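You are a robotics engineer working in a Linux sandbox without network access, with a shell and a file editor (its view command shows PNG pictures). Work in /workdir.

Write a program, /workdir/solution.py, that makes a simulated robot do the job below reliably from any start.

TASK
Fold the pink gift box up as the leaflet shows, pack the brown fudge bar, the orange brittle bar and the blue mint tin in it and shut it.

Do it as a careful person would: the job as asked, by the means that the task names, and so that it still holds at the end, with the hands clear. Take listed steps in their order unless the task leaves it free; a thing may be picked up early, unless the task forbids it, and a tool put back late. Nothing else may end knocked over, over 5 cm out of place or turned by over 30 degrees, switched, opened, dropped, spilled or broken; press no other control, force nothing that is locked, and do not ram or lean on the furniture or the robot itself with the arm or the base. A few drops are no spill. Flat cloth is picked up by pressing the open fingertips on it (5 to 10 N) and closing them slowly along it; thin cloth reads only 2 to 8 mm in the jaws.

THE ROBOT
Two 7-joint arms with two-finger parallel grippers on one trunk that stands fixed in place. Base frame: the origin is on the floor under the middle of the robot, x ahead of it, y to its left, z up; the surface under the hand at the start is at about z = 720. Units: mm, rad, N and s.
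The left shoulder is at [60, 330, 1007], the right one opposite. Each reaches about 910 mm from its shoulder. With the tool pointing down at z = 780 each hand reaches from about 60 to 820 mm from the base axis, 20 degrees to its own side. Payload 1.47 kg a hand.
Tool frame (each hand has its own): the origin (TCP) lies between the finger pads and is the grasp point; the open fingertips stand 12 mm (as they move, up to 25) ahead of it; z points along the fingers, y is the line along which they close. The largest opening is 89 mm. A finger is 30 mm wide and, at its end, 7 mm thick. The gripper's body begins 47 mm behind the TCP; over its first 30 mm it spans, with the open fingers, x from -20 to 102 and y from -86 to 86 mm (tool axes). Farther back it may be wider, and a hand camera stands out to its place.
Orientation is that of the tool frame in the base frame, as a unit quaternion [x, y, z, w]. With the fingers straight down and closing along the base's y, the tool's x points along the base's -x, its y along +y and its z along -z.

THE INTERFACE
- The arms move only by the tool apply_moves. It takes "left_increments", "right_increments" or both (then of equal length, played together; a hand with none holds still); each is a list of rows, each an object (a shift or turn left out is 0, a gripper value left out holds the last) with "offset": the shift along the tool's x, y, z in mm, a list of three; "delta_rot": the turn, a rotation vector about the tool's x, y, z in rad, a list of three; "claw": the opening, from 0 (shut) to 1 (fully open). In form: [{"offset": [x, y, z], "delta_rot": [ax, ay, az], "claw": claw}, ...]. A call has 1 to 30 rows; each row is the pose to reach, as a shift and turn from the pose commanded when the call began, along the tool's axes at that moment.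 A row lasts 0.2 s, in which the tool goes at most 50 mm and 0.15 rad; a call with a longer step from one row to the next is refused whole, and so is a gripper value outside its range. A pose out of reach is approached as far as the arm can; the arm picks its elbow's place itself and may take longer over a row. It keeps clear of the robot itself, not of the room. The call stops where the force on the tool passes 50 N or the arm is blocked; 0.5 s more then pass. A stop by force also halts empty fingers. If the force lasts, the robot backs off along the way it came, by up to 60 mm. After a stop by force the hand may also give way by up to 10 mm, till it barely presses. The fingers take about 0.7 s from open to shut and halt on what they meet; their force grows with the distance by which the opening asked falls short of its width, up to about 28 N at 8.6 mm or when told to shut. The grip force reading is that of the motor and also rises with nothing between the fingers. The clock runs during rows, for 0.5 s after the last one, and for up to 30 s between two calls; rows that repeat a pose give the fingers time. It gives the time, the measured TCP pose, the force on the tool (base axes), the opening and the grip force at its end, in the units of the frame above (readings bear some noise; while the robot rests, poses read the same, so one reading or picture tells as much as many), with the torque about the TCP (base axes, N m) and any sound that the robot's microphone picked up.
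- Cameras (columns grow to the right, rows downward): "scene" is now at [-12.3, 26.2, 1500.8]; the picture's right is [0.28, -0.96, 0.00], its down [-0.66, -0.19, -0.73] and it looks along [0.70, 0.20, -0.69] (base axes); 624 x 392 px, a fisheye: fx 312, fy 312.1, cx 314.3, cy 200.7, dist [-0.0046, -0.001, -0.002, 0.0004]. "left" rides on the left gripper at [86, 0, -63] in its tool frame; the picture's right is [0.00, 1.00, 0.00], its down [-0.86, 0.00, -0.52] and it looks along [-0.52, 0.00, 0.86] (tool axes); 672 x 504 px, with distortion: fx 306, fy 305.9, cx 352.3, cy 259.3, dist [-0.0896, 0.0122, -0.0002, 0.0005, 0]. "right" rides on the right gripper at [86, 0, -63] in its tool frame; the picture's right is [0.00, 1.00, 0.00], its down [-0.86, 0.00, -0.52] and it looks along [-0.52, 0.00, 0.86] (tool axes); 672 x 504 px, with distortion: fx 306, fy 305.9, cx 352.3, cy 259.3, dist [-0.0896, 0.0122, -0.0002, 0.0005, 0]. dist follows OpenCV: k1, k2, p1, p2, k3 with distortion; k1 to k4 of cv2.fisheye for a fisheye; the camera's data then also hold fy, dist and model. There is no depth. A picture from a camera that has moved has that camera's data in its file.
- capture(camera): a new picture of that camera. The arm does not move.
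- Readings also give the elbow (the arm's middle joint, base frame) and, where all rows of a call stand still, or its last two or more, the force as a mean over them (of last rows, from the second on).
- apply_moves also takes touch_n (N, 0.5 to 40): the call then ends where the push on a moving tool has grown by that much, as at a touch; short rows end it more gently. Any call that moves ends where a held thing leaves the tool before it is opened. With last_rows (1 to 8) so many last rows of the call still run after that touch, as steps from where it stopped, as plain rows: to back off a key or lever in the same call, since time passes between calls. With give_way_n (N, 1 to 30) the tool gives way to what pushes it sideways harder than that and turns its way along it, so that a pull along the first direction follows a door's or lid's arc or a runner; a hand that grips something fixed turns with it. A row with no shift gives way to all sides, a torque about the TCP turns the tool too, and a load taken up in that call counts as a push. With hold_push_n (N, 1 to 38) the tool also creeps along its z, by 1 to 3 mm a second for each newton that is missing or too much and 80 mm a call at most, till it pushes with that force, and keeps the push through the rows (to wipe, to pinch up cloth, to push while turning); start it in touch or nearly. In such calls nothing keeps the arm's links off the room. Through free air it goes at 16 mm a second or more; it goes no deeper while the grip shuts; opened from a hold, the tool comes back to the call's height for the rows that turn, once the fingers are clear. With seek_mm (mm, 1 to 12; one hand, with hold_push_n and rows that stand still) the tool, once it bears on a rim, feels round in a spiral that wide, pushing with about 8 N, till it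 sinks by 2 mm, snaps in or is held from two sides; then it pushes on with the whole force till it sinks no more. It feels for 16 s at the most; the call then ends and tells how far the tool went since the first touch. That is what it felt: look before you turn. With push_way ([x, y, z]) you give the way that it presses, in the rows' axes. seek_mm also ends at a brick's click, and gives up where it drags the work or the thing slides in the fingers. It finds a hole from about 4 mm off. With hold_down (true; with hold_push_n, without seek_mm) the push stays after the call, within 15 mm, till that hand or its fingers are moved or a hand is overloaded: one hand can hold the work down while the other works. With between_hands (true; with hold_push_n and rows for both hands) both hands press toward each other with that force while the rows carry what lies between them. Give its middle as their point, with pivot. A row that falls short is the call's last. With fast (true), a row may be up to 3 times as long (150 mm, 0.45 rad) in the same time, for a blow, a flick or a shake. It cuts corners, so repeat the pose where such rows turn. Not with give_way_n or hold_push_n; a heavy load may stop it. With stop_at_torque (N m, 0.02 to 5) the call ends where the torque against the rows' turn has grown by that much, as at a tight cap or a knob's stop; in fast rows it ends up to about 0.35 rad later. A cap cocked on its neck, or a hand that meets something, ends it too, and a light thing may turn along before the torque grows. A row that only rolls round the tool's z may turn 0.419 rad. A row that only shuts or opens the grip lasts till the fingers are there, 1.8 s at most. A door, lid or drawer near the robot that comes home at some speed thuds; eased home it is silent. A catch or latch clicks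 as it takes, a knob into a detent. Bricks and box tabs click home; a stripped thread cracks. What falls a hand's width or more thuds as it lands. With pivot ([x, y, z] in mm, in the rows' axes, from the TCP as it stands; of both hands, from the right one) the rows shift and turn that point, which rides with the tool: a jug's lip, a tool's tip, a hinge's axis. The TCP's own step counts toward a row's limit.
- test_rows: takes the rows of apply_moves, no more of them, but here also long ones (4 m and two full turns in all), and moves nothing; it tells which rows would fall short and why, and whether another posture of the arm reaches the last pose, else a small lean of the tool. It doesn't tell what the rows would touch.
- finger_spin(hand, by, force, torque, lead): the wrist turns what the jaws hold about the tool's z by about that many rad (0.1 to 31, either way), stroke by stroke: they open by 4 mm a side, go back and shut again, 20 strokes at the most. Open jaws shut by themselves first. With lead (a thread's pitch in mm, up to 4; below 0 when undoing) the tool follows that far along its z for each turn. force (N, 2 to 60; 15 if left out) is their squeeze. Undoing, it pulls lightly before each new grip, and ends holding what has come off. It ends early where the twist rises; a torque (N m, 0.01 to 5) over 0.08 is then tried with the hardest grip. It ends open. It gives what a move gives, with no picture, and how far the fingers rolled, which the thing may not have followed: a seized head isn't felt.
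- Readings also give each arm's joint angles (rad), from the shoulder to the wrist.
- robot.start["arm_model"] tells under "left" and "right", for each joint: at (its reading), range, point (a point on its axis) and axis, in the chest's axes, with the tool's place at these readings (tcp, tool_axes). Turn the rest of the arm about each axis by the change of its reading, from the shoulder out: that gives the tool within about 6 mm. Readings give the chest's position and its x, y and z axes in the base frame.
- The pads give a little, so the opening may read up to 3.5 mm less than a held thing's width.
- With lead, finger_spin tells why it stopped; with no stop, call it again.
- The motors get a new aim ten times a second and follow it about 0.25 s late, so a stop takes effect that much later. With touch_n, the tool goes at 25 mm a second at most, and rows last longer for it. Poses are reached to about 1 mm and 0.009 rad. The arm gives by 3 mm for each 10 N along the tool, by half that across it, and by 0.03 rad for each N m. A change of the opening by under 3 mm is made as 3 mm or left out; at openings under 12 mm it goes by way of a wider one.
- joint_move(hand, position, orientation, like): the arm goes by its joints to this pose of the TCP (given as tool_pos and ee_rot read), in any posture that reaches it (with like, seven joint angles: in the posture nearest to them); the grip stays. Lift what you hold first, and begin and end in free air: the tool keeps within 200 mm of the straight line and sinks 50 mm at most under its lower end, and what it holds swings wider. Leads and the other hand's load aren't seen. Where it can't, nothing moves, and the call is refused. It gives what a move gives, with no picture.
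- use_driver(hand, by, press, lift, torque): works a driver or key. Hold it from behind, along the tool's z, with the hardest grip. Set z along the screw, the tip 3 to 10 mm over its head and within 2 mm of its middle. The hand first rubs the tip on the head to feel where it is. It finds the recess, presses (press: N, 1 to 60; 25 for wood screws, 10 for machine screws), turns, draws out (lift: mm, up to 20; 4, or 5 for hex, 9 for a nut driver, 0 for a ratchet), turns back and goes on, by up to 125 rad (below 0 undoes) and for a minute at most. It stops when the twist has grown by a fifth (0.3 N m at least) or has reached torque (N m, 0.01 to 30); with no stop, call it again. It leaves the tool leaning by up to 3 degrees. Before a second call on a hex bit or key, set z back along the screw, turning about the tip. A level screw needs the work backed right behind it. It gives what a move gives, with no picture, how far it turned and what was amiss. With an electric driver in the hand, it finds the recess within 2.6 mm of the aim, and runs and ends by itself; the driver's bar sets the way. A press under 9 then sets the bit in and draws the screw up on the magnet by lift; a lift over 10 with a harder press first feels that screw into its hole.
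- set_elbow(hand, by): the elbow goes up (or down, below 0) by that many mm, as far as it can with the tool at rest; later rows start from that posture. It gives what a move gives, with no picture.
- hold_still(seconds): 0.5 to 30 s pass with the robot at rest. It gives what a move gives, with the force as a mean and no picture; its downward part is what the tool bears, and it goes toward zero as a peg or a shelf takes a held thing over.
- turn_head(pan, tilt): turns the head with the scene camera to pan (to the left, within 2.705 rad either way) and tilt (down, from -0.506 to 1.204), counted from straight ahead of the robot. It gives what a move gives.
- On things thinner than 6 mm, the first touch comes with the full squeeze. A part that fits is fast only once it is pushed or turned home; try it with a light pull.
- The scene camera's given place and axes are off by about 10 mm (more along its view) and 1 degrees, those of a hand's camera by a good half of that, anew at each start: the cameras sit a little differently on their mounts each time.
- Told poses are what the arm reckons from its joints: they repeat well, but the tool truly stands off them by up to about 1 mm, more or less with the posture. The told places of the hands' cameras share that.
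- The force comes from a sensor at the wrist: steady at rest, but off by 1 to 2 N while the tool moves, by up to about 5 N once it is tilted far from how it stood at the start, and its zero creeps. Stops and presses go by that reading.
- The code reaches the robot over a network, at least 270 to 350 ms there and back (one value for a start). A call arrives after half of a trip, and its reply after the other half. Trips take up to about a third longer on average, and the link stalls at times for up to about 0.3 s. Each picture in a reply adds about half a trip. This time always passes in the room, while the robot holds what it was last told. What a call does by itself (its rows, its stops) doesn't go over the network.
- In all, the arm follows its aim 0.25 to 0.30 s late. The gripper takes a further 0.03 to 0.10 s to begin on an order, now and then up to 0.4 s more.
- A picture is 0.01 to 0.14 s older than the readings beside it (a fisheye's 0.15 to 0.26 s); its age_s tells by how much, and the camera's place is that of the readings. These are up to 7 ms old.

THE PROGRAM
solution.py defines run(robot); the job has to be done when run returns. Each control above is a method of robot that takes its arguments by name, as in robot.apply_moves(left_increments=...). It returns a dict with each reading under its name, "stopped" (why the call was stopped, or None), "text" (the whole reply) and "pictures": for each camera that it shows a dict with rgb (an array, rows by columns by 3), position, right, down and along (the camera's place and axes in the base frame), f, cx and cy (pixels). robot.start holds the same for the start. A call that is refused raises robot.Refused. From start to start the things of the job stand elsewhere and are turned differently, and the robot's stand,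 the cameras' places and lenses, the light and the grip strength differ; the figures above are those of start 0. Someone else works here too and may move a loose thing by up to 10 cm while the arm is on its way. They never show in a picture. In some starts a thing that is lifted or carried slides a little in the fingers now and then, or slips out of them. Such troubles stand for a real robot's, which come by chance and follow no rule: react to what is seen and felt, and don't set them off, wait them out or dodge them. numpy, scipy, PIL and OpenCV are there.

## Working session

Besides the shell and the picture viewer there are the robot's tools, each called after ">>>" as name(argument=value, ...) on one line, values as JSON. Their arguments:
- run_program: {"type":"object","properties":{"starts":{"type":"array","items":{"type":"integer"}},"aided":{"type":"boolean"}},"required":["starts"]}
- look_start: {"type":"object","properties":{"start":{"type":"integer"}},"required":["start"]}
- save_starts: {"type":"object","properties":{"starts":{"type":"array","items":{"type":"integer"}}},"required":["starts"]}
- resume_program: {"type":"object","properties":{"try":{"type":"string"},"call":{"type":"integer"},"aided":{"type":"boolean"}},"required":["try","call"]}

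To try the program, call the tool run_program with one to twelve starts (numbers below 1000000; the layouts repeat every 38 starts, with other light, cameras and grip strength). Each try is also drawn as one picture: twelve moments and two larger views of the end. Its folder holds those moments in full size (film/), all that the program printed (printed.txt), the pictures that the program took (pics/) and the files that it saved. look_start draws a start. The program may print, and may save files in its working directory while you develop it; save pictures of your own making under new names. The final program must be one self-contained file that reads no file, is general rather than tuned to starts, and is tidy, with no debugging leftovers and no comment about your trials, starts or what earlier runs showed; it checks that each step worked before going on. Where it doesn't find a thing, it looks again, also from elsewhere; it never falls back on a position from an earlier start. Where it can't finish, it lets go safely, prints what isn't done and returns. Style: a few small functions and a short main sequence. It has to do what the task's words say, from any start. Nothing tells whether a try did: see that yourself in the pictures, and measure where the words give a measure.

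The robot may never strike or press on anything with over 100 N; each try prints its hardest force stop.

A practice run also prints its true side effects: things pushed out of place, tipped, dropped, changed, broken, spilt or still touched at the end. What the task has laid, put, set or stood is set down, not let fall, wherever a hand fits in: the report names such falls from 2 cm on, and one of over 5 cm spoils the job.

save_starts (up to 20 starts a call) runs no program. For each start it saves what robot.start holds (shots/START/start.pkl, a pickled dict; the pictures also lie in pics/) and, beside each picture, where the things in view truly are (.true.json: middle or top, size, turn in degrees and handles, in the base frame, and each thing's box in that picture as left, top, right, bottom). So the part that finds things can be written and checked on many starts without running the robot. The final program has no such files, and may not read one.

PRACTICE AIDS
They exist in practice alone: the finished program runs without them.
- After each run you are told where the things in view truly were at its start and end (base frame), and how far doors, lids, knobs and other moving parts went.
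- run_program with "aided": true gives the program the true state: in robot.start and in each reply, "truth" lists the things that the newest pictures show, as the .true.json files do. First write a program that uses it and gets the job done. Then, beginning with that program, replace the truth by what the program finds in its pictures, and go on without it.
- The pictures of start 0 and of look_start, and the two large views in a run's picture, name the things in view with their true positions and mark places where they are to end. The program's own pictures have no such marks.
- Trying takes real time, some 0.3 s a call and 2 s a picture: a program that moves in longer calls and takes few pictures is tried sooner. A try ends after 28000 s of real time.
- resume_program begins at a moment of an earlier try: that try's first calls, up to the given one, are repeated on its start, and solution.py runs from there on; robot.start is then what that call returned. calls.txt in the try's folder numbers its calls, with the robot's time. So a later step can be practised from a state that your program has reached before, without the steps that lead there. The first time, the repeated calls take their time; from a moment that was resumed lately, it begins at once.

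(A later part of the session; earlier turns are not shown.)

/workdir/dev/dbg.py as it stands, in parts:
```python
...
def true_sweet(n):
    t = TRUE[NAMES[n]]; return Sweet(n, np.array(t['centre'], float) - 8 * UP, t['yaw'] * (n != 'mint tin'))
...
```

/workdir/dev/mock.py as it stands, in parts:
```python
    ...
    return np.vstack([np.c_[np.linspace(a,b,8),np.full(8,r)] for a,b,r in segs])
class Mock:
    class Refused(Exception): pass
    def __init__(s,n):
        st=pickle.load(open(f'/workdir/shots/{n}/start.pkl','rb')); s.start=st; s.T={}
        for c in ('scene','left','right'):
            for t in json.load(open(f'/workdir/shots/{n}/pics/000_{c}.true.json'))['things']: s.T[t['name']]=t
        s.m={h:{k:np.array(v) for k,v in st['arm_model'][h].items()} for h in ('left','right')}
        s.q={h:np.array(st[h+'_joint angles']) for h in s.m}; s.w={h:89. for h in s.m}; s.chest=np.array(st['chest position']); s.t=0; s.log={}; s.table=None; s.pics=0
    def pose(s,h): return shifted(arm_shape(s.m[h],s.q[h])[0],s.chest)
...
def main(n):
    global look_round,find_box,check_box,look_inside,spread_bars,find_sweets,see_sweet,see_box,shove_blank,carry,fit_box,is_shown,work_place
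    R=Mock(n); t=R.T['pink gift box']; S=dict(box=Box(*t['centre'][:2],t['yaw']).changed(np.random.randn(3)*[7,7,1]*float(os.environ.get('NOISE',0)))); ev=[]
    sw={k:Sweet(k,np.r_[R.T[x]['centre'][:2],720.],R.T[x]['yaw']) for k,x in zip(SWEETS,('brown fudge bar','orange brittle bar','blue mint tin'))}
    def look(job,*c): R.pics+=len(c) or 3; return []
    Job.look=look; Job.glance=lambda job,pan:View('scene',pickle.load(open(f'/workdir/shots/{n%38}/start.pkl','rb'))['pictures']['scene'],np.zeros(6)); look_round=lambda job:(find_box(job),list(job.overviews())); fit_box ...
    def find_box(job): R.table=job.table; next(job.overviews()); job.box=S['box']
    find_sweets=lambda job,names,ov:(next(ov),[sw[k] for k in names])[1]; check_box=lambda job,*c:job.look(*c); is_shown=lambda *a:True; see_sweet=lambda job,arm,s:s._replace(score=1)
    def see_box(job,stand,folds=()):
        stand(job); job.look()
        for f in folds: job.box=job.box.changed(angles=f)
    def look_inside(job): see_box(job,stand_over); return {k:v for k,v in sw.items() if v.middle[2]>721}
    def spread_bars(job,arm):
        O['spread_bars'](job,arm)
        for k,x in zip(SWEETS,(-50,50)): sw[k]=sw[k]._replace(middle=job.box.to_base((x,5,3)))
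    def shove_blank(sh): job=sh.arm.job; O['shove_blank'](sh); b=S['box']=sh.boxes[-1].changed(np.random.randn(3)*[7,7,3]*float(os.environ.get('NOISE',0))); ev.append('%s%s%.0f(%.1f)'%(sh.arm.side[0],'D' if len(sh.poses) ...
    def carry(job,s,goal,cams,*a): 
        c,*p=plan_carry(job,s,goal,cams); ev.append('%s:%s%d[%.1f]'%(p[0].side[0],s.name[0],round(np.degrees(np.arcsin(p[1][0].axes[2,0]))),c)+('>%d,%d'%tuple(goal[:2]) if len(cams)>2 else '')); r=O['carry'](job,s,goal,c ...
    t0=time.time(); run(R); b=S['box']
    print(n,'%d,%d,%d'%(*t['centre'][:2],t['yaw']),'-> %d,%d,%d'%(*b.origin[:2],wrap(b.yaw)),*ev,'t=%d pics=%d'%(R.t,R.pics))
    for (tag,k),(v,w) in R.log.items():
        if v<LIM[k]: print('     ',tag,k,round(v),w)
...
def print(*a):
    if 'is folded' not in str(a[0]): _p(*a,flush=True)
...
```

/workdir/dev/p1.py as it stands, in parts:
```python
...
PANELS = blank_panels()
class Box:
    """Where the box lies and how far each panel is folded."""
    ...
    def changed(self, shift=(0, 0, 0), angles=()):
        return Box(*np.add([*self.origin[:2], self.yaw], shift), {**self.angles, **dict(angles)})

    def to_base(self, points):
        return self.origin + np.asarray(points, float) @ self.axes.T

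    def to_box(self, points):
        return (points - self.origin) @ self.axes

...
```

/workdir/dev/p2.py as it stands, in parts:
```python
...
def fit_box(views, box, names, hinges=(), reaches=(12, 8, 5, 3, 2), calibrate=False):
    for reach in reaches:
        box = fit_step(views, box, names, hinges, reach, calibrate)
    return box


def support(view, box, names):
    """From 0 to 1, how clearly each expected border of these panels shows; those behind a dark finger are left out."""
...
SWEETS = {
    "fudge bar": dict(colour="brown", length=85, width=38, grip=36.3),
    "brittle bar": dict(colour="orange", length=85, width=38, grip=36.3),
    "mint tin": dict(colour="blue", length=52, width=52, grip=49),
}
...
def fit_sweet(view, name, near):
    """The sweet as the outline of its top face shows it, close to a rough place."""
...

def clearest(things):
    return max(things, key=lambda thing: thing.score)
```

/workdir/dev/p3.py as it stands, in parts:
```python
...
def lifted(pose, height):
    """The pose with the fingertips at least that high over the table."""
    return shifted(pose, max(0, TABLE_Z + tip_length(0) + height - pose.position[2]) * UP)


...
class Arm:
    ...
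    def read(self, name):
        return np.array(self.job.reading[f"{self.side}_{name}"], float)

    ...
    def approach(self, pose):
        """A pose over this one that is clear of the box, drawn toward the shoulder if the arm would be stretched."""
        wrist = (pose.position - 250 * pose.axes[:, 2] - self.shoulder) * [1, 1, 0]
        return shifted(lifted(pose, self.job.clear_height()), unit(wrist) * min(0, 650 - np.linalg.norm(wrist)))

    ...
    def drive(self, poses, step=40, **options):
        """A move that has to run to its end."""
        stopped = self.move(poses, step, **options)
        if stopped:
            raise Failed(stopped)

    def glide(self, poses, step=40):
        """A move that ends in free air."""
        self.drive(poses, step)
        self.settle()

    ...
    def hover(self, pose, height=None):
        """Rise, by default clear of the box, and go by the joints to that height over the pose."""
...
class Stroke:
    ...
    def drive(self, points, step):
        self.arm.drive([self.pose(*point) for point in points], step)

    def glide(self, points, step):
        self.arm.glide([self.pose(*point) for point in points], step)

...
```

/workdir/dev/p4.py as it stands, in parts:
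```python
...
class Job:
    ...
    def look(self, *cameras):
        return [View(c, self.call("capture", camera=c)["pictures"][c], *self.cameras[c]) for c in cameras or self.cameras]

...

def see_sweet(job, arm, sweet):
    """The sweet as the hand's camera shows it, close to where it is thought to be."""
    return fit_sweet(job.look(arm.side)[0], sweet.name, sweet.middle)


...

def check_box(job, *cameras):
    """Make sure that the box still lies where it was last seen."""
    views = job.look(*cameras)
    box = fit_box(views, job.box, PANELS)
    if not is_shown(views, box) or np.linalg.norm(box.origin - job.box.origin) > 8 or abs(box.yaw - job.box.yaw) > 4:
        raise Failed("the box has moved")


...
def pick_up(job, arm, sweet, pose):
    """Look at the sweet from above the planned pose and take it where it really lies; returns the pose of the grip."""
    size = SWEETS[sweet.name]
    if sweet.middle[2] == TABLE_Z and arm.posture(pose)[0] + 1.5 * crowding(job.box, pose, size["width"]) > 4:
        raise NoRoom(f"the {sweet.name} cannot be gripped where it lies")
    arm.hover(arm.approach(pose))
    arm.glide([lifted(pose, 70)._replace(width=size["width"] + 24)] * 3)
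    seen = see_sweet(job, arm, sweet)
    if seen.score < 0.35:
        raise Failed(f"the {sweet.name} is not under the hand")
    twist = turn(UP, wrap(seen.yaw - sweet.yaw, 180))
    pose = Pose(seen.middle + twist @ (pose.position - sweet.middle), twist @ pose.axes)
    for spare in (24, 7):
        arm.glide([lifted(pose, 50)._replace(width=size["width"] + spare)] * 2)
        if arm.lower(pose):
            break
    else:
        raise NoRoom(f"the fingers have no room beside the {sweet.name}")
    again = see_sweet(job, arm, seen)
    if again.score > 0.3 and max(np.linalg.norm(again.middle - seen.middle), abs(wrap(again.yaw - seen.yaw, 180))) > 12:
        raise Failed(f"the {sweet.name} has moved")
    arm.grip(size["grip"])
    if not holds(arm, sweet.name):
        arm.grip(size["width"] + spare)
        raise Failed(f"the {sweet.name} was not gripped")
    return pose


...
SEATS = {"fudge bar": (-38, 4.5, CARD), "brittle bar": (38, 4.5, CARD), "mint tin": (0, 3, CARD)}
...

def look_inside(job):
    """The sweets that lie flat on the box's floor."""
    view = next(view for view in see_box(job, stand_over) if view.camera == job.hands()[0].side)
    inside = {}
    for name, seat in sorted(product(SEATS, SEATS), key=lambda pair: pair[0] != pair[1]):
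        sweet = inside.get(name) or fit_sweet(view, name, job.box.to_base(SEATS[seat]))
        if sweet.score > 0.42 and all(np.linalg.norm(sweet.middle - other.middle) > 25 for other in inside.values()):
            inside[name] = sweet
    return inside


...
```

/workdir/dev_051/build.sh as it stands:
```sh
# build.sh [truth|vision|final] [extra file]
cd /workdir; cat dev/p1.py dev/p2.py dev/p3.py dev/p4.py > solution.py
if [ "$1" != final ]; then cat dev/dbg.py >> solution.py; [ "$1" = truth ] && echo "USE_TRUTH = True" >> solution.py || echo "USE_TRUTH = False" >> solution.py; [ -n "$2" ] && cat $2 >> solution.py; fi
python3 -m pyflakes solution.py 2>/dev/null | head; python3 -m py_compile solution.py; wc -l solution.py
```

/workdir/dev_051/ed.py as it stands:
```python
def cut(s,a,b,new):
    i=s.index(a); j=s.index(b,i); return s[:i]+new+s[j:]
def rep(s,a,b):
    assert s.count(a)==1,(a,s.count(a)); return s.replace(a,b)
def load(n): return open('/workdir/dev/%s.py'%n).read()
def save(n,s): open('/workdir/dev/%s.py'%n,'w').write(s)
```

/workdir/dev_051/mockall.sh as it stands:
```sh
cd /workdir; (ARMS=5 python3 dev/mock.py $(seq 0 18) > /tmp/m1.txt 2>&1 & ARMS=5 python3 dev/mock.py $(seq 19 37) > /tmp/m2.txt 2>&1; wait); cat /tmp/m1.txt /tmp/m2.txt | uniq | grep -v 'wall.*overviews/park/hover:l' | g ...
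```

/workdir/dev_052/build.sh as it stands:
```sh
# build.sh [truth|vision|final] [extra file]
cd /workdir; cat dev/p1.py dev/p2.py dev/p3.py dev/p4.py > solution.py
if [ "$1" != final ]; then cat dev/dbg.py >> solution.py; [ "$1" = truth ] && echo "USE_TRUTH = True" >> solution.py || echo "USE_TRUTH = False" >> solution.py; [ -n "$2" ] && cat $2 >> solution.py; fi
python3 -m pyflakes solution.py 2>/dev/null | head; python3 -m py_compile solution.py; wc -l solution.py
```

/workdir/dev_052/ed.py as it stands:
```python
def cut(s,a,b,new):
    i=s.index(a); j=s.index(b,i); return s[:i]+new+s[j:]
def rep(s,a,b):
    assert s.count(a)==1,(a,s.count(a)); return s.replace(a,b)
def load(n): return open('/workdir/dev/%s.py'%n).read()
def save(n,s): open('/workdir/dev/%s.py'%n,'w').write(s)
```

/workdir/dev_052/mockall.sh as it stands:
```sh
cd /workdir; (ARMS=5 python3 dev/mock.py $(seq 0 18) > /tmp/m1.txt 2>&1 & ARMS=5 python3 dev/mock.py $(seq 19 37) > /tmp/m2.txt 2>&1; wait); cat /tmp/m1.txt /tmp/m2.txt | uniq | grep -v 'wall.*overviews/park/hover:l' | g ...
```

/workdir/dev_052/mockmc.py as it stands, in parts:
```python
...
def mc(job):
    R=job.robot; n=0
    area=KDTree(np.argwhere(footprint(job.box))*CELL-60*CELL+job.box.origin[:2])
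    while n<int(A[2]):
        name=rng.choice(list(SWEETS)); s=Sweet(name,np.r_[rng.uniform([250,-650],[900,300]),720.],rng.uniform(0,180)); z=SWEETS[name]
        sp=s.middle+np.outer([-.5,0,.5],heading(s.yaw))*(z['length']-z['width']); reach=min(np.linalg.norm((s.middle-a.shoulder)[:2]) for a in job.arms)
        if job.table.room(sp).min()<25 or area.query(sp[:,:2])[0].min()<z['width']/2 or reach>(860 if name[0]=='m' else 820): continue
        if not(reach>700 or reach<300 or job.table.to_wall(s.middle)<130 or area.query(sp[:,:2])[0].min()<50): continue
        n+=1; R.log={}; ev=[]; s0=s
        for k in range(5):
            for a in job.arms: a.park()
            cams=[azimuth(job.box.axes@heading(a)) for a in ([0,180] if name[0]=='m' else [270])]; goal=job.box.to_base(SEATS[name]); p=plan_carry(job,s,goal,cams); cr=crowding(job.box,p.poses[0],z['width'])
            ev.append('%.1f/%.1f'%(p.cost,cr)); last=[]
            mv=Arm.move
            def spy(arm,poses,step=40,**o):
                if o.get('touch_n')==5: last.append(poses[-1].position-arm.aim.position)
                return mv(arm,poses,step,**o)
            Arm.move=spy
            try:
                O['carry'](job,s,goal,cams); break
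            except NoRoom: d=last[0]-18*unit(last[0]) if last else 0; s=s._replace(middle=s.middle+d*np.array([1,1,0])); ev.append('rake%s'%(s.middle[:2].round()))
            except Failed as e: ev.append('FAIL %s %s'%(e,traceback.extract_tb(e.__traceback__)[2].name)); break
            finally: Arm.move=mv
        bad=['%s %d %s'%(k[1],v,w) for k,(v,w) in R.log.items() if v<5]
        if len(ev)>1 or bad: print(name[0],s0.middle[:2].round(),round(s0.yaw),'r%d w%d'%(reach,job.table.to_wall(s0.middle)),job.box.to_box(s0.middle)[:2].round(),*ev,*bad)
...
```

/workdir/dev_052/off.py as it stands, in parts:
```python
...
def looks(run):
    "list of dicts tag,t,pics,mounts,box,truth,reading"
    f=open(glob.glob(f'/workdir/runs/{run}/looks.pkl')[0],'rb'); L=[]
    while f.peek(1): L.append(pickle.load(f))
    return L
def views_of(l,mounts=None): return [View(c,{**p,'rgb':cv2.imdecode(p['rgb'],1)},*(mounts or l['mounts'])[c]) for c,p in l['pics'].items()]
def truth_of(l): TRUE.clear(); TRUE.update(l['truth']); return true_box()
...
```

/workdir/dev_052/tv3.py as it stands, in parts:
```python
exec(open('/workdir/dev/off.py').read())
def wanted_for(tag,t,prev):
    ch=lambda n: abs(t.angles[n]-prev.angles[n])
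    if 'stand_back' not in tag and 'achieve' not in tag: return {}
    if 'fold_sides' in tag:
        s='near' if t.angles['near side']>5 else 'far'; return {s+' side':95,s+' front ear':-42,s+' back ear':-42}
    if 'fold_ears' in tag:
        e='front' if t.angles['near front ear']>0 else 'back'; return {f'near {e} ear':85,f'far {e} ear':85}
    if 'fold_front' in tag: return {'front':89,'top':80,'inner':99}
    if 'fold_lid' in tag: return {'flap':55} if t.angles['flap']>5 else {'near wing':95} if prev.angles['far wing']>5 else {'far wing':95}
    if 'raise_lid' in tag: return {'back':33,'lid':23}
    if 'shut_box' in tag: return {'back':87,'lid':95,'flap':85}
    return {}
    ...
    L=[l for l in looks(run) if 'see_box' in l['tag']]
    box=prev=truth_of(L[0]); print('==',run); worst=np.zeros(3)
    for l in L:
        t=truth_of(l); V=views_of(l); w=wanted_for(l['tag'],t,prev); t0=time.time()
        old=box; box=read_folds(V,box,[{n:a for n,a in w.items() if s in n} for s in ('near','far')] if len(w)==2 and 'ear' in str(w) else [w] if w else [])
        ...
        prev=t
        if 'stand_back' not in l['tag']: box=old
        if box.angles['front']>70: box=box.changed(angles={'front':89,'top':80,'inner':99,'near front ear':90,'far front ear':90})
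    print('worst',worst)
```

```bash
cd /workdir && cat > /tmp/e.py <<'E'
exec(open('/workdir/dev/ed.py').read())
s=load('p2')
s=s[:s.index('def clearest')]+'''def clearest(things, enough=np.inf):
    """The first of the things that scores enough, else the one that scores best."""
    seen = []
    for thing in things:
        if thing.score > enough:
            return thing
        seen.append(thing)
    return max(seen, key=lambda thing: thing.score)
'''
save('p2',s)
s=load('p4')
s=rep(s,'''def see_sweet(job, arm, sweet):
    """The sweet as the hand's camera shows it, close to where it is thought to be."""
''','''def see_sweet(job, arm, sweet, stand):
    """The sweet as the hand's camera shows it from that pose, close to where it is thought to be."""
    arm.drive([stand] * 3)
''')
s=rep(s,'''    arm.hover(arm.approach(pose))
    arm.glide([lifted(pose, 70)._replace(width=size["width"] + 24)] * 3)
    seen = see_sweet(job, arm, sweet)
''','''    arm.hover(arm.approach(pose))
    stands = lifted(pose, 70)._replace(width=size["width"] + 24), arm.approach(pose), lifted(pose, 50)
    seen = clearest((see_sweet(job, arm, sweet, stand) for stand in stands), 0.55)
''')
s=rep(s,'again = see_sweet(job, arm, seen)','again = fit_sweet(*job.look(arm.side), seen.name, seen.middle)')
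save('p4',s)
s=load('tv3'); s=rep(s,"V=views_of(l);","V=views_of(l,pickle.load(open(f'/workdir/runs/{run}/cams.pkl','rb')) if glob.glob(f'/workdir/runs/{run}/cams.pkl') else None);"); s=rep(s,"print('==',run); ",""); s=rep(s,"print('worst',worst)","print(run,'worst',worst)"); save('tv3',s)
E
python3 /tmp/e.py; (python3 dev/tv3.py 048_start61 051_start57 052_start51 052_start54 052_start64 > /tmp/a1.txt 2>&1 & python3 dev/tv3.py 048_start74 051_start59 052_start53 052_start60 052_start65 > /tmp/a2.txt 2>&1; wait); cat /tmp/a1.txt /tmp/a2.txt
cat > dev/tv7.py <<'E'
"check_box support and shift; in-box sweet scores"
exec(open('/workdir/dev/off.py').read())
for f in sorted(glob.glob('/workdir/runs/*/cams.pkl')):
    run=f.split('/')[-2]; C=pickle.load(open(f,'rb')); R=[]; S=[]
    for i,l in enumerate(looks(run)):
        if 'check_box' in l['tag']:
            v=views_of(l,C); b0=Box(*l['box']); b=fit_box(v,b0,PANELS); o=fit_box(v,b0.changed((25,25,0)),PANELS)
            R.append([np.concatenate([support(x,k,PANELS) for x in v]+[np.zeros(20)]).mean()*100 for k in (b,o)]+[np.linalg.norm(b.origin-b0.origin),abs(b.yaw-b0.yaw)])
        if 'look_inside' in l['tag']:
            t=truth_of(l); v=[x for x in views_of(l,C) if x.camera==['left','right'][t.mirror<0]][0]
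            for n in SWEETS:
                s=fit_sweet(v,n,t.to_base(SEATS[n])); ts=true_sweet(n); S.append((abs(t.to_box(ts.middle)).max()<70,100*s.score,np.linalg.norm((s.middle-ts.middle)[:2])))
    R=np.array(R); S=np.array(S); I=S[S[:,0]>0]; print(run,R[:,0].min().round(),R[:,1:].max(0),'in',I[:,1].min().round(),I[:,2].max().round(1),'out',S[S[:,0]==0,1].max().round())
E
python3 dev/tv7.py
```

```text
 482 [-1.2  0.5  0.3] 0.54/0.00    
 572 [-1.   1.4  0.8] 0.41/0.00    
 634 [-1.2  1.   0.8] 0.35/0.00    
 703 [0.1 1.5 0.3] 0.29/0.00    
 754 [ 0.1 -4.6  0.7] 0.21/0.00    
 809 [ 4.8 -5.3  0.7] 0.12/0.00    
 819 [ 1.8 -5.   3.3] 0.12/0.00    
 867 [ 2.3 -5.4  3.3] 0.12/0.00    
 910 [ 2.5 -5.2  3.3] 0.12/0.00    
 927 [ 3.  -5.6  3.4] 0.11/0.00    
 961 [ 2.5 -4.7  3.3] 0.12/0.00    
1006 [ 2.4 -5.   3.5] 0.12/0.00    
1066 [-0.9 -4.4  0.7] 0.11/0.00    
048_start61 worst [4.8 5.6 3.5]
 711 [ 0.1  0.  -0.3] 0.54/0.00    
 805 [-0.1  0.4 -0.3] 0.41/0.00    
 868 [-0.2  0.8 -0.2] 0.34/0.00    
 937 [ 0.8 -0.2  0.2] 0.27/0.00    
 990 [ 2.8 -5.1 -0.8] 0.20/0.00    
1047 [ 7.4 -7.5 -3.7] 0.10/0.00    
1058 [ 3.5 -2.1 -2.5] 0.13/0.00    
1101 [ 3.1 -3.  -2.9] 0.12/0.00    
1157 [ 3.1 -2.8 -2.7] 0.12/0.00    
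1174 [ 3.5 -3.2 -2.7] 0.12/0.00    
1226 [ 3.4 -3.2 -2.9] 0.08/0.00    
1285 [ 0.9 -0.8 -1.2] 0.09/0.00    
051_start57 worst [7.4 7.5 3.7]
 432 [0.6 0.7 0.8] 0.51/0.00    
 487 [0.5 1.2 0. ] 0.51/0.00    
 540 [ 0.   1.2 -0.1] 0.50/0.00    
 633 [3.5 0.9 0.9] 0.36/0.00    
 693 [3.  1.4 0.8] 0.29/0.00    
 760 [5.4 0.8 1.6] 0.21/0.00    
 812 [ 7.8 -5.7  0.3] 0.13/0.00    
 868 [ 11.1 -10.9  -1.3] 0.06/0.00    
 879 [11.9 -5.6 -0.1] 0.08/0.00    
 922 [12.2 -6.1  0.1] 0.08/0.00    
 975 [ 9.2 -4.6 -0.7] 0.05/0.00    
 992 [10.6 -4.8 -0.4] 0.05/0.00    
1037 [12.4 -7.3 -0.2] 0.08/0.00    
1089 [10.1 -5.1 -1.3] 0.05/0.00    
1163 [ 7.6 -6.1 -1.9] 0.05/0.00    
1232 [ 8.1 -6.4 -1.8] 0.06/0.00    
1289 [ 4.1 -6.5  0.5] 0.07/0.00    
052_start51 worst [12.4 10.9  1.9]
 463 [ 0.3  0.8 -0.3] 0.55/0.00    
 555 [ 0.1  0.8 -0.1] 0.41/0.00    
 614 [ 0.   1.2 -0.1] 0.35/0.00    
 683 [0.7 1.  0.5] 0.28/0.00    
 736 [ 1.9 -5.6  0.5] 0.20/0.00    
 792 [ 4.7 -7.9  3.2] 0.11/0.00    
 804 [ 3.  -5.1  1.9] 0.13/0.00    
 836 [ 2.9 -5.4  1.9] 0.13/0.00    
 879 [ 3.  -4.8  2.1] 0.13/0.00    
 923 [ 2.9 -4.7  2.2] 0.13/0.00    
 940 [ 2.9 -5.5  2.4] 0.13/0.00    
 982 [ 2.8 -5.7  2.3] 0.13/0.00    
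1039 [ 1.1 -5.   0.7] 0.11/0.00    
052_start54 worst [4.7 7.9 3.2]
 478 [ 0.9  0.5 -0.2] 0.54/0.00    
 573 [ 1.4  1.1 -0.3] 0.41/0.00    
 635 [ 1.6  0.7 -0.3] 0.34/0.00    
 705 [1.6 1.2 0.1] 0.28/0.00    
 757 [ 1.7 -5.2 -0.5] 0.22/0.00    
 812 [ 6.2 -8.5 -3.5] 0.12/0.00    
 822 [ 3.9 -5.6 -2.1] 0.12/0.00    
 866 [ 4.  -5.3 -2.3] 0.11/0.00    
 917 [ 3.9 -5.3 -2.8] 0.10/0.00    
 935 [ 4.3 -5.6 -2.9] 0.09/0.00    
 983 [ 4.3 -5.7 -2.6] 0.09/0.00    
1041 [ 2.3 -4.3 -0.8] 0.11/0.00    
052_start64 worst [6.2 8.5 3.5]
 470 [-0.2  0.5  0.3] 0.56/0.00    
 566 [ 0.   1.2 -0.1] 0.41/0.00    
 630 [ 0.4  1.4 -0.1] 0.35/0.00    
 702 [-0.1  1.5  0.2] 0.28/0.00    
 755 [ 1.9 -5.9 -0.7] 0.21/0.00    
 813 [10.7 -8.7 -1.8] 0.07/0.00    
 824 [ 3.  -5.1 -2.7] 0.11/0.00    
 854 [ 2.9 -5.1 -2.7] 0.11/0.00    
 900 [ 2.9 -5.  -2.6] 0.11/0.00    
 945 [ 2.8 -5.1 -2.7] 0.12/0.00    
 963 [ 2.8 -5.2 -2.6] 0.11/0.00    
1017 [ 6.8 -5.  -1.4] 0.07/0.00    
1078 [ 2.2 -2.5 -0.1] 0.11/0.00    
048_start74 worst [10.7  8.7  2.7]
 413 [-0.8 -0.2  0.5] 0.56/0.00    
 507 [-0.4  0.3  0.2] 0.41/0.00    
 570 [-0.3  0.2  0.2] 0.35/0.00    
 641 [-0.7 -0.3  0.6] 0.28/0.00    
 693 [ 3.  -6.  -1.2] 0.19/0.00    
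 751 [11.8 -6.7 -1.9] 0.11/0.00    
 762 [ 2.6 -5.2 -2.7] 0.12/0.00    
 793 [ 2.9 -4.7 -2.7] 0.12/0.00    
 823 [ 2.7 -4.6 -2.8] 0.11/0.00    
 853 [ 2.9 -4.8 -2.7] 0.12/0.00    
 884 [ 3.  -4.7 -2.6] 0.12/0.00    
 915 [ 2.8 -4.4 -2.7] 0.12/0.00    
 945 [ 2.7 -4.6 -2.7] 0.12/0.00    
 976 [ 2.8 -5.3 -2.8] 0.12/0.00    
1006 [ 2.8 -4.7 -2.7] 0.12/0.00    
1036 [ 2.7 -4.7 -2.7] 0.11/0.00    
1066 [ 2.8 -4.6 -2.7] 0.12/0.00    
1097 [ 2.9 -4.6 -2.6] 0.13/0.00    
1127 [ 2.6 -5.1 -2.8] 0.12/0.00    
1157 [ 2.7 -5.  -2.7] 0.12/0.00    
051_start59 worst [11.8  6.7  2.8]
 387 [-0.3  0.3  0.1] 0.55/0.00    
 481 [ 0.   0.9 -0.4] 0.41/0.00    
 544 [ 0.5  0.7 -0.4] 0.35/0.00    
 615 [ 0.6  1.2 -0.2] 0.28/0.00    
 669 [ 2.1 -6.3 -0.4] 0.21/0.00    
 726 [ 8.8 -8.2 -2.6] 0.08/0.00    
 737 [ 3.2 -3.3 -2.5] 0.12/0.00    
 783 [ 3.  -4.1 -2.7] 0.12/0.00    
 836 [ 4.1 -5.3 -2.7] 0.07/0.00    
 854 [ 3.5 -5.3 -2.9] 0.08/0.00    
 891 [ 3.2 -4.5 -3. ] 0.10/0.00    
 938 [ 3.2 -4.3 -3. ] 0.10/0.00    
 999 [ 0.8 -5.   0.1] 0.11/0.00    
052_start53 worst [8.8 8.2 3. ]
 563 [0.  0.8 0.3] 0.54/0.00    
 659 [ 0.2  1.6 -0.4] 0.41/0.00    
 723 [-0.2  0.6 -0.4] 0.36/0.00    
 791 [0.7 1.  0.2] 0.28/0.00    
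 841 [ 1.8 -5.2  0.6] 0.20/0.00    
 898 [ 9.7 -7.4  2.5] 0.08/0.00    
 911 [ 3.2 -2.7  1.6] 0.12/0.00    
 953 [ 3.6 -2.1  1.3] 0.12/0.00    
 997 [ 2.8 -3.6  1.8] 0.12/0.00    
1014 [ 3.6 -2.3  1.4] 0.12/0.00    
1053 [ 6.7 -2.4  0.6] 0.07/0.00    
1097 [ 6.1 -2.6  0.9] 0.07/0.00    
1156 [ 1.7 -2.3  0.7] 0.11/0.00    
052_start60 worst [9.7 7.4 2.5]
 636 [ 0.3 -0.1  0.2] 0.56/0.00    
 727 [0.4 0.7 0.3] 0.41/0.00    
 788 [-0.4  1.1 -0.5] 0.35/0.00    
 858 [-0.1  0.7 -0.2] 0.28/0.00    
 912 [-0.  -6.9  0.8] 0.21/0.00    
 968 [ 2.2 -1.8  0.9] 0.13/0.00    
 979 [ 2.3 -3.9  1.2] 0.11/0.00    
1024 [ 2.5 -4.4  1.4] 0.12/0.00    
1101 [ 3.2 -2.6  1.6] 0.12/0.00    
1119 [ 3.3 -2.9  1.6] 0.12/0.00    
1163 [ 2.9 -3.4  1.9] 0.12/0.00    
1225 [-1.4  2.8  0.3] 0.11/0.00    
052_start65 worst [3.3 6.9 1.9]
048_start61 69.0 [19.7  1.6  0.4] in 59.0 3.2 out 2.0
048_start74 69.0 [9.5 1.8 0.3] in 70.0 2.9 out -0.0
051_start57 74.0 [11.5  1.2  0.8] in 67.0 2.1 out 8.0Traceback (most recent call last):
  File "/workdir/dev/tv7.py", line 13, in <module>
    R=np.array(R); S=np.array(S); I=S[S[:,0]>0]; print(run,R[:,0].min().round(),R[:,1:].max(0),'in',I[:,1].min().round(),I[:,2].max().round(1),'out',S[S[:,0]==0,1].max().round())
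                                                                                                    ~~~~~~~~~~^^
    return umr_minimum(a, axis, None, out, keepdims, initial, where)
ValueError: zero-size array to reduction operation minimum which has no identity
```

```bash
cd /workdir; sed -i "s/if 'stand_back' not in tag and 'achieve' not in tag: return {}/if 'look_inside' in tag: return {}/; s/if 'stand_back' not in l\['tag'\]: box=old/if 'look_inside' in l['tag']: box=old/" dev/tv3.py; (python3 dev/tv3.py 048_start61 051_start57 052_start51 052_start54 052_start64 > /tmp/a1.txt 2>&1 & python3 dev/tv3.py 048_start74 051_start59 052_start53 052_start60 052_start65 > /tmp/a2.txt 2>&1; wait); cat /tmp/a1.txt /tmp/a2.txt | head -24; bash dev/mockall.sh | head -14; bash dev/build.sh vision
```

```text
048_start61 worst [1.7 0.9 0.7]
051_start57 worst [0.3 0.5 0.1]
052_start51 worst [0.7 1.7 0.4]
 555 [-0.   0.9 -0.1] 0.96/0.12 | BAD inner=95 true inner=100
 792 [-0.4  1.1 -0.1] 0.95/0.13 | BAD back=33 lid=24 true back=28 lid=29
052_start54 worst [1.  0.9 0.2]
 573 [ 1.   0.8 -0.4] 0.95/0.06 | BAD inner=95 true inner=100
1041 [ 1.2 -0.7 -0.4] 0.95/0.08 | BAD flap=82 true flap=86
052_start64 worst [1.  0.4 0.2]
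 566 [-0.4  0.9 -0.3] 0.98/0.06 | BAD inner=95 true inner=99
048_start74 worst [0.5 0.3 0.1]
 507 [-0.7  0.3  0.1] 0.97/0.09 | BAD front=85 inner=95 true front=89 inner=100
051_start59 worst [0.9 0.7 0.3]
 481 [-0.3  0.8 -0.5] 0.98/0.07 | BAD inner=95 true inner=99
 999 [-0.4 -0.3  0.5] 0.95/0.09 | BAD flap=82 true flap=86
052_start53 worst [0.3 0.7 0.3]
 659 [-0.4  1.5 -0.3] 0.97/0.09 | BAD inner=95 true inner=100
1156 [-1.   1.5 -0.4] 0.94/0.13 | BAD flap=82 true flap=86
052_start60 worst [0.6 1.1 0.7]
052_start65 worst [0.2 0.9 0.1]
Traceback (most recent call last):
  File "/workdir/dev/mock.py", line 76, in <module>
    for n in map(int,sys.argv[1:]): main(n)
                                    ~~~~^^^
  File "/workdir/dev/mock.py", line 68, in main
    t0=time.time(); run(R); b=S['box']
                    ~~~^^^
  File "<string>", line 1586, in run
  File "<string>", line 1280, in lay_ready
  File "<string>", line 1265, in work_toward
  File "<string>", line 1247, in put_aside
  File "/workdir/dev/mock.py", line 67, in carry
    c,*p=plan_carry(job,s,goal,cams); ev.append('%s:%s%d[%.1f]'%(p[0].side[0],s.name[0],round(np.degrees(np.arcsin(p[1][0].axes[2,0]))),c)+('>%d,%d'%tuple(goal[:2]) if le
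                                                                                                                                                                          
1696 solution.py
```

```bash
cd /workdir && sed -i "s/see_sweet=lambda job,arm,s:s._replace(score=1)/fit_sweet=lambda *a:sw[a[-2]]._replace(score=1) if not CUR else CUR[0]._replace(score=1)/; s/global look_round,/global fit_sweet,look_round,/; s/R.pics+=len(c) or 3; return \[\]/R.pics+=len(c) or 3; return [VV(k,0,0) for k in c]/; s/^class Mock:/CUR=[]; VV=namedtuple('VV','camera mount white')\nclass Mock:/" dev/mock.py && sed -i "s/            mv=Arm.move/            mv=Arm.move; CUR[:]=[s]/" dev/mockmc.py; bash dev/mockall.sh | head -14
```

```text
11 546,-45,-70 -> 536,12,0 r:b0[-0.2]>430,-260 rS50(0.0) rS20(-0.2) rD170(0.3) l:f0[0.0] r:b0[-0.1] r:m-20[0.6] t=970 pics=106
      pack_sweets wall 12 pack_next/carry/carry/pick_up/hover:r
18 589,-183,-63 -> 530,-19,-180 r:f0[-0.2]>440,-370 rS-50(-0.1) rS-50(0.3) rD137(-0.0) rS-17(-0.2) rD29(-0.0) r:f0[-0.2] r:b0[-0.1] r:m20[0.3] t=1026 pics=110
   sink 25 to 795 ['carry', 'carry', 'bring']
24 647,259,26 -> 520,80,5 l:f0[-0.1]>340,300 r:b0[0.0]>650,-110 lS-21(-0.4) lD170(-0.2) lD65(-0.0) l:f0[-0.1] r:b-20[0.9] l:m35[0.9] t=992 pics=110
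33 532,-515,-37 -> 487,-99,173 r:f0[-0.2]>310,-550 r:b0[-0.3]>710,-200 r:m20[0.0]>830,-330 rS-50(-0.3) rD170(-0.4) rS-50(-0.4) rS-50(-0.5) rD170(-0.2) rD51(-0.1) r:f-20[0.4] r:b0[-0.1] r:m20[0.5] t=1130 pics=120
```

>>> run_program(starts=[69,70,72,75,43,46,50,59,71,56,67,63], aided=true)

```text
start 69: the program ran to its end; ended at 1137 s after 538 calls; force stops 0; side effects: none; picture: runs/053_start69/film.png
truly, at the start (base frame, mm): pink gift box middle [539.0, -9.0, 721.0], turned -31.0 degrees; brown fudge bar middle [339.0, -250.0, 728.0], turned 128.0 degrees; pink gift box inside top [540.0, -7.0, 723.0], turned -31.0 degrees; orange brittle bar middle [343.0, -20.0, 728.0], turned 133.0 degrees; blue mint tin middle [853.0, -360.0, 728.0], turned -132.0 degrees; pink gift box left back ear middle [492.0, 108.0, 721.0], turned to 0.0 degrees (shut 90.0, open 0.0); pink gift box left side middle [452.0, 43.0, 721.0], turned to -0.0 degrees (shut 90.0, open 0.0); pink gift box left lid wing middle [538.0, 166.0, 721.0], turned to 0.0 degrees (shut 90.0, open 0.0); pink gift box inner wall middle [476.0, -113.0, 721.0], turned to 0.0 degrees (shut 90.0, open 0.0); pink gift box back wall middle [578.0, 57.0, 721.0], turned to 0.0 degrees (shut 90.0, open 0.0); pink gift box wall top middle [488.0, -94.0, 721.0], turned to -0.0 degrees (shut 90.0, open 0.0); pink gift box lid middle [615.0, 117.0, 721.0], turned to 0.0 degrees (shut 90.0, open 0.0); pink gift box right front ear middle [586.0, -127.0, 721.0], turned to -0.0 degrees (shut 90.0, open 0.0); pink gift box front wall middle [500.0, -74.0, 721.0], turned to -0.0 degrees (shut 90.0, open 0.0); pink gift box left front ear middle [413.0, -23.0, 721.0], turned to -0.0 degrees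 (shut 90.0, open 0.0); pink gift box lid flap middle [649.0, 174.0, 721.0], turned to 0.0 degrees (shut 90.0, open 0.0)
truly, at the end (base frame, mm): pink gift box inside top [534.0, -2.0, 723.0], turned -2.0 degrees; pink gift box wall top middle [532.0, -57.0, 761.0], turned to 80.8 degrees (shut 90.0, open 0.0); pink gift box front wall middle [532.0, -60.0, 741.0], turned to 89.3 degrees (shut 90.0, open 0.0); pink gift box inner wall middle [532.0, -53.0, 742.0], turned to 98.0 degrees (shut 90.0, open 0.0); pink gift box lid flap middle [532.0, -49.0, 743.0], turned to 85.0 degrees (shut 90.0, open 0.0); pink gift box back wall middle [537.0, 54.0, 741.0], turned to 86.9 degrees (shut 90.0, open 0.0); pink gift box left lid wing middle [458.0, 5.0, 745.0], turned to 94.0 degrees (shut 90.0, open 0.0); pink gift box left side middle [453.0, 0.0, 741.0], turned to 90.9 degrees (shut 90.0, open 0.0); pink gift box lid middle [534.0, 4.0, 759.0], turned to 94.4 degrees (shut 90.0, open 0.0)
truly, parts that move: pink gift box left back ear turns from 90 (shut) to 0 (open) degrees: 0 at the start, -73.8 to 152.8 on the way, 89.3 at the end; pink gift box left side turns from 90 (shut) to 0 (open) degrees: -0 at the start, -0 to 159 on the way, 90.9 at the end; pink gift box left lid wing turns from 90 (shut) to 0 (open) degrees: 0 at the start, 0 to 159 on the way, 94 at the end; pink gift box inner wall turns from 90 (shut) to 0 (open) degrees: 0 at the start, 0 to 108.1 on the way, 98 at the end; pink gift box back wall turns from 90 (shut) to 0 (open) degrees: 0 at the start, -0.2 to 91 on the way, 86.9 at the end; pink gift box wall top turns from 90 (shut) to 0 (open) degrees: -0 at the start, -0 to 98.6 on the way, 80.8 at the end; pink gift box lid turns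 from 90 (shut) to 0 (open) degrees: 0 at the start, 0 to 94.4 on the way, 94.4 at the end; pink gift box right front ear turns from 90 (shut) to 0 (open) degrees: -0 at the start, -77.1 to 152 on the way, 89.5 at the end
The box is folded, packed and shut.
1135 END front=89 top=81 inner=98 back=87 lid=94 flap=85 ns=91 nw=94 nfe=90 nbe=89 fs=91 fw=100 ffe=90 fbe=89 [-49   4   3]0 [49  5  3]0 [0 4 3]-88

start 70: the program ran to its end; ended at 1055 s after 486 calls; force stops 0; side effects: none; picture: runs/053_start70/film.png
truly, at the start (base frame, mm): pink gift box middle [626.0, -96.0, 721.0], turned -176.0 degrees; brown fudge bar middle [355.0, -79.0, 728.0], turned -38.0 degrees; pink gift box inside top [626.0, -97.0, 723.0], turned -176.0 degrees; orange brittle bar middle [351.0, -347.0, 728.0], turned -12.0 degrees; blue mint tin middle [789.0, -421.0, 728.0], turned -147.0 degrees; pink gift box right front ear middle [520.0, -25.0, 721.0], turned to -0.0 degrees (shut 90.0, open 0.0); pink gift box inner wall middle [618.0, 26.0, 721.0], turned to 0.0 degrees (shut 90.0, open 0.0); pink gift box wall top middle [619.0, 3.0, 721.0], turned to -0.0 degrees (shut 90.0, open 0.0); pink gift box right side middle [525.0, -103.0, 721.0], turned to -0.0 degrees (shut 90.0, open 0.0); pink gift box front wall middle [621.0, -20.0, 721.0], turned to -0.0 degrees (shut 90.0, open 0.0); pink gift box right back ear middle [531.0, -178.0, 721.0], turned to 0.0 degrees (shut 90.0, open 0.0); pink gift box left front ear middle [721.0, -11.0, 721.0], turned to -0.0 degrees (shut 90.0, open 0.0); pink gift box back wall middle [631.0, -172.0, 721.0], turned to 0.0 degrees (shut 90.0, open 0.0); pink gift box left side middle [727.0, -89.0, 721.0],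 turned to -0.0 degrees (shut 90.0, open 0.0); pink gift box right lid wing middle [546.0, -251.0, 721.0], turned to 0.0 degrees (shut 90.0, open 0.0); pink gift box lid middle [636.0, -243.0, 721.0], turned to 0.0 degrees (shut 90.0, open 0.0)
truly, at the end (base frame, mm): pink gift box inside top [539.0, -23.0, 723.0], turned -178.0 degrees; pink gift box back wall middle [541.0, -79.0, 741.0], turned to 86.8 degrees (shut 90.0, open 0.0); pink gift box right lid wing middle [463.0, -29.0, 746.0], turned to 93.4 degrees (shut 90.0, open 0.0); pink gift box wall top middle [538.0, 32.0, 761.0], turned to 80.8 degrees (shut 90.0, open 0.0); pink gift box right side middle [458.0, -24.0, 741.0], turned to 90.9 degrees (shut 90.0, open 0.0); pink gift box lid middle [540.0, -29.0, 760.0], turned to 93.7 degrees (shut 90.0, open 0.0); pink gift box front wall middle [538.0, 35.0, 741.0], turned to 89.3 degrees (shut 90.0, open 0.0); pink gift box inner wall middle [538.0, 28.0, 742.0], turned to 98.0 degrees (shut 90.0, open 0.0); pink gift box lid flap middle [538.0, 24.0, 744.0], turned to 85.6 degrees (shut 90.0, open 0.0)
truly, parts that move: pink gift box right front ear turns from 90 (shut) to 0 (open) degrees: -0 at the start, -74.8 to 155.5 on the way, 89.5 at the end; pink gift box inner wall turns from 90 (shut) to 0 (open) degrees: 0 at the start, 0 to 108.7 on the way, 98 at the end; pink gift box wall top turns from 90 (shut) to 0 (open) degrees: -0 at the start, -0 to 98.6 on the way, 80.8 at the end; pink gift box right side turns from 90 (shut) to 0 (open) degrees: -0 at the start, -0 to 159.3 on the way, 90.9 at the end; pink gift box front wall turns from 90 (shut) to 0 (open) degrees: -0 at the start, -0 to 90.8 on the way, 89.3 at the end; pink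 gift box right back ear turns from 90 (shut) to 0 (open) degrees: 0 at the start, -74.7 to 156.1 on the way, 89.3 at the end; pink gift box left front ear turns from 90 (shut) to 0 (open) degrees: -0 at the start, -77.1 to 152.1 on the way, 89.5 at the end; pink gift box back wall turns from 90 (shut) to 0 (open) degrees: 0 at the start, -0.4 to 91 on the way, 86.8 at the end
The box is folded, packed and shut.
1054 END front=89 top=81 inner=98 back=87 lid=94 flap=86 ns=91 nw=93 nfe=90 nbe=89 fs=91 fw=99 ffe=90 fbe=89 [-49   4   3]0 [49  2  3]-2 [-1  1  3]88

start 72: the program ran to its end; ended at 1069 s after 491 calls; force stops 0; side effects: none; picture: runs/053_start72/film.png
truly, at the start (base frame, mm): pink gift box middle [603.0, 43.0, 721.0], turned 1.0 degrees; brown fudge bar middle [372.0, 67.0, 728.0], turned -7.0 degrees; pink gift box inside top [603.0, 45.0, 723.0], turned 1.0 degrees; orange brittle bar middle [417.0, -177.0, 728.0], turned 66.0 degrees; blue mint tin middle [778.0, -258.0, 728.0], turned 65.0 degrees; pink gift box left back ear middle [502.0, 117.0, 721.0], turned to 0.0 degrees (shut 90.0, open 0.0); pink gift box left lid wing middle [511.0, 192.0, 721.0], turned to 0.0 degrees (shut 90.0, open 0.0); pink gift box left side middle [502.0, 42.0, 721.0], turned to -0.0 degrees (shut 90.0, open 0.0); pink gift box back wall middle [603.0, 119.0, 721.0], turned to 0.0 degrees (shut 90.0, open 0.0); pink gift box lid middle [602.0, 190.0, 721.0], turned to 0.0 degrees (shut 90.0, open 0.0); pink gift box left front ear middle [503.0, -35.0, 721.0], turned to -0.0 degrees (shut 90.0, open 0.0); pink gift box lid flap middle [601.0, 257.0, 721.0], turned to 0.0 degrees (shut 90.0, open 0.0); pink gift box front wall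 middle [604.0, -33.0, 721.0], turned to -0.0 degrees (shut 90.0, open 0.0); pink gift box wall top middle [604.0, -56.0, 721.0], turned to -0.0 degrees (shut 90.0, open 0.0); pink gift box right lid wing middle [693.0, 193.0, 721.0], turned to 0.0 degrees (shut 90.0, open 0.0); pink gift box right back ear middle [704.0, 119.0, 721.0], turned to 0.0 degrees (shut 90.0, open 0.0)
truly, at the end (base frame, mm): pink gift box inside top [547.0, 25.0, 723.0], turned 2.0 degrees; pink gift box back wall middle [545.0, 81.0, 741.0], turned to 86.7 degrees (shut 90.0, open 0.0); pink gift box left lid wing middle [471.0, 26.0, 747.0], turned to 94.6 degrees (shut 90.0, open 0.0); pink gift box left side middle [466.0, 22.0, 741.0], turned to 90.8 degrees (shut 90.0, open 0.0); pink gift box lid middle [547.0, 31.0, 761.0], turned to 92.9 degrees (shut 90.0, open 0.0); pink gift box wall top middle [548.0, -30.0, 761.0], turned to 80.8 degrees (shut 90.0, open 0.0); pink gift box front wall middle [548.0, -33.0, 741.0], turned to 89.3 degrees (shut 90.0, open 0.0); pink gift box lid flap middle [548.0, -21.0, 746.0], turned to 86.3 degrees (shut 90.0, open 0.0); pink gift box inner wall middle [548.0, -26.0, 742.0], turned to 98.0 degrees (shut 90.0, open 0.0)
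truly, parts that move: pink gift box left back ear turns from 90 (shut) to 0 (open) degrees: 0 at the start, -73.5 to 156.1 on the way, 89.3 at the end; pink gift box left lid wing turns from 90 (shut) to 0 (open) degrees: 0 at the start, 0 to 159.3 on the way, 94.6 at the end; pink gift box left side turns from 90 (shut) to 0 (open) degrees: -0 at the start, -0 to 158.9 on the way, 90.8 at the end; pink gift box back wall turns from 90 (shut) to 0 (open) degrees: 0 at the start, -0.4 to 91 on the way, 86.7 at the end; pink gift box lid turns from 90 (shut) to 0 (open) degrees: 0 at the start, 0 to 92.9 on the way, 92.9 at the end; pink gift box left front ear turns from 90 (shut) to 0 (open) degrees: -0 at the start, -73.6 to 154.1 on the way, 89.5 at the end; pink gift box lid flap turns from 90 (shut) to 0 (open) degrees: 0 at the start, 0 to 114.9 on the way, 86.3 at the end; pink gift box front wall turns from 90 (shut) to 0 (open) degrees: -0 at the start, -0 to 90.8 on the way, 89.3 at the end
The box is folded, packed and shut.
1067 END front=89 top=81 inner=98 back=87 lid=93 flap=86 ns=91 nw=95 nfe=90 nbe=89 fs=91 fw=100 ffe=90 fbe=89 [-49   2   3]0 [49  5  3]0 [-1  3  3]88

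start 75: the program ran to its end; ended at 1166 s after 542 calls; force stops 0; side effects: none; picture: runs/053_start75/film.png
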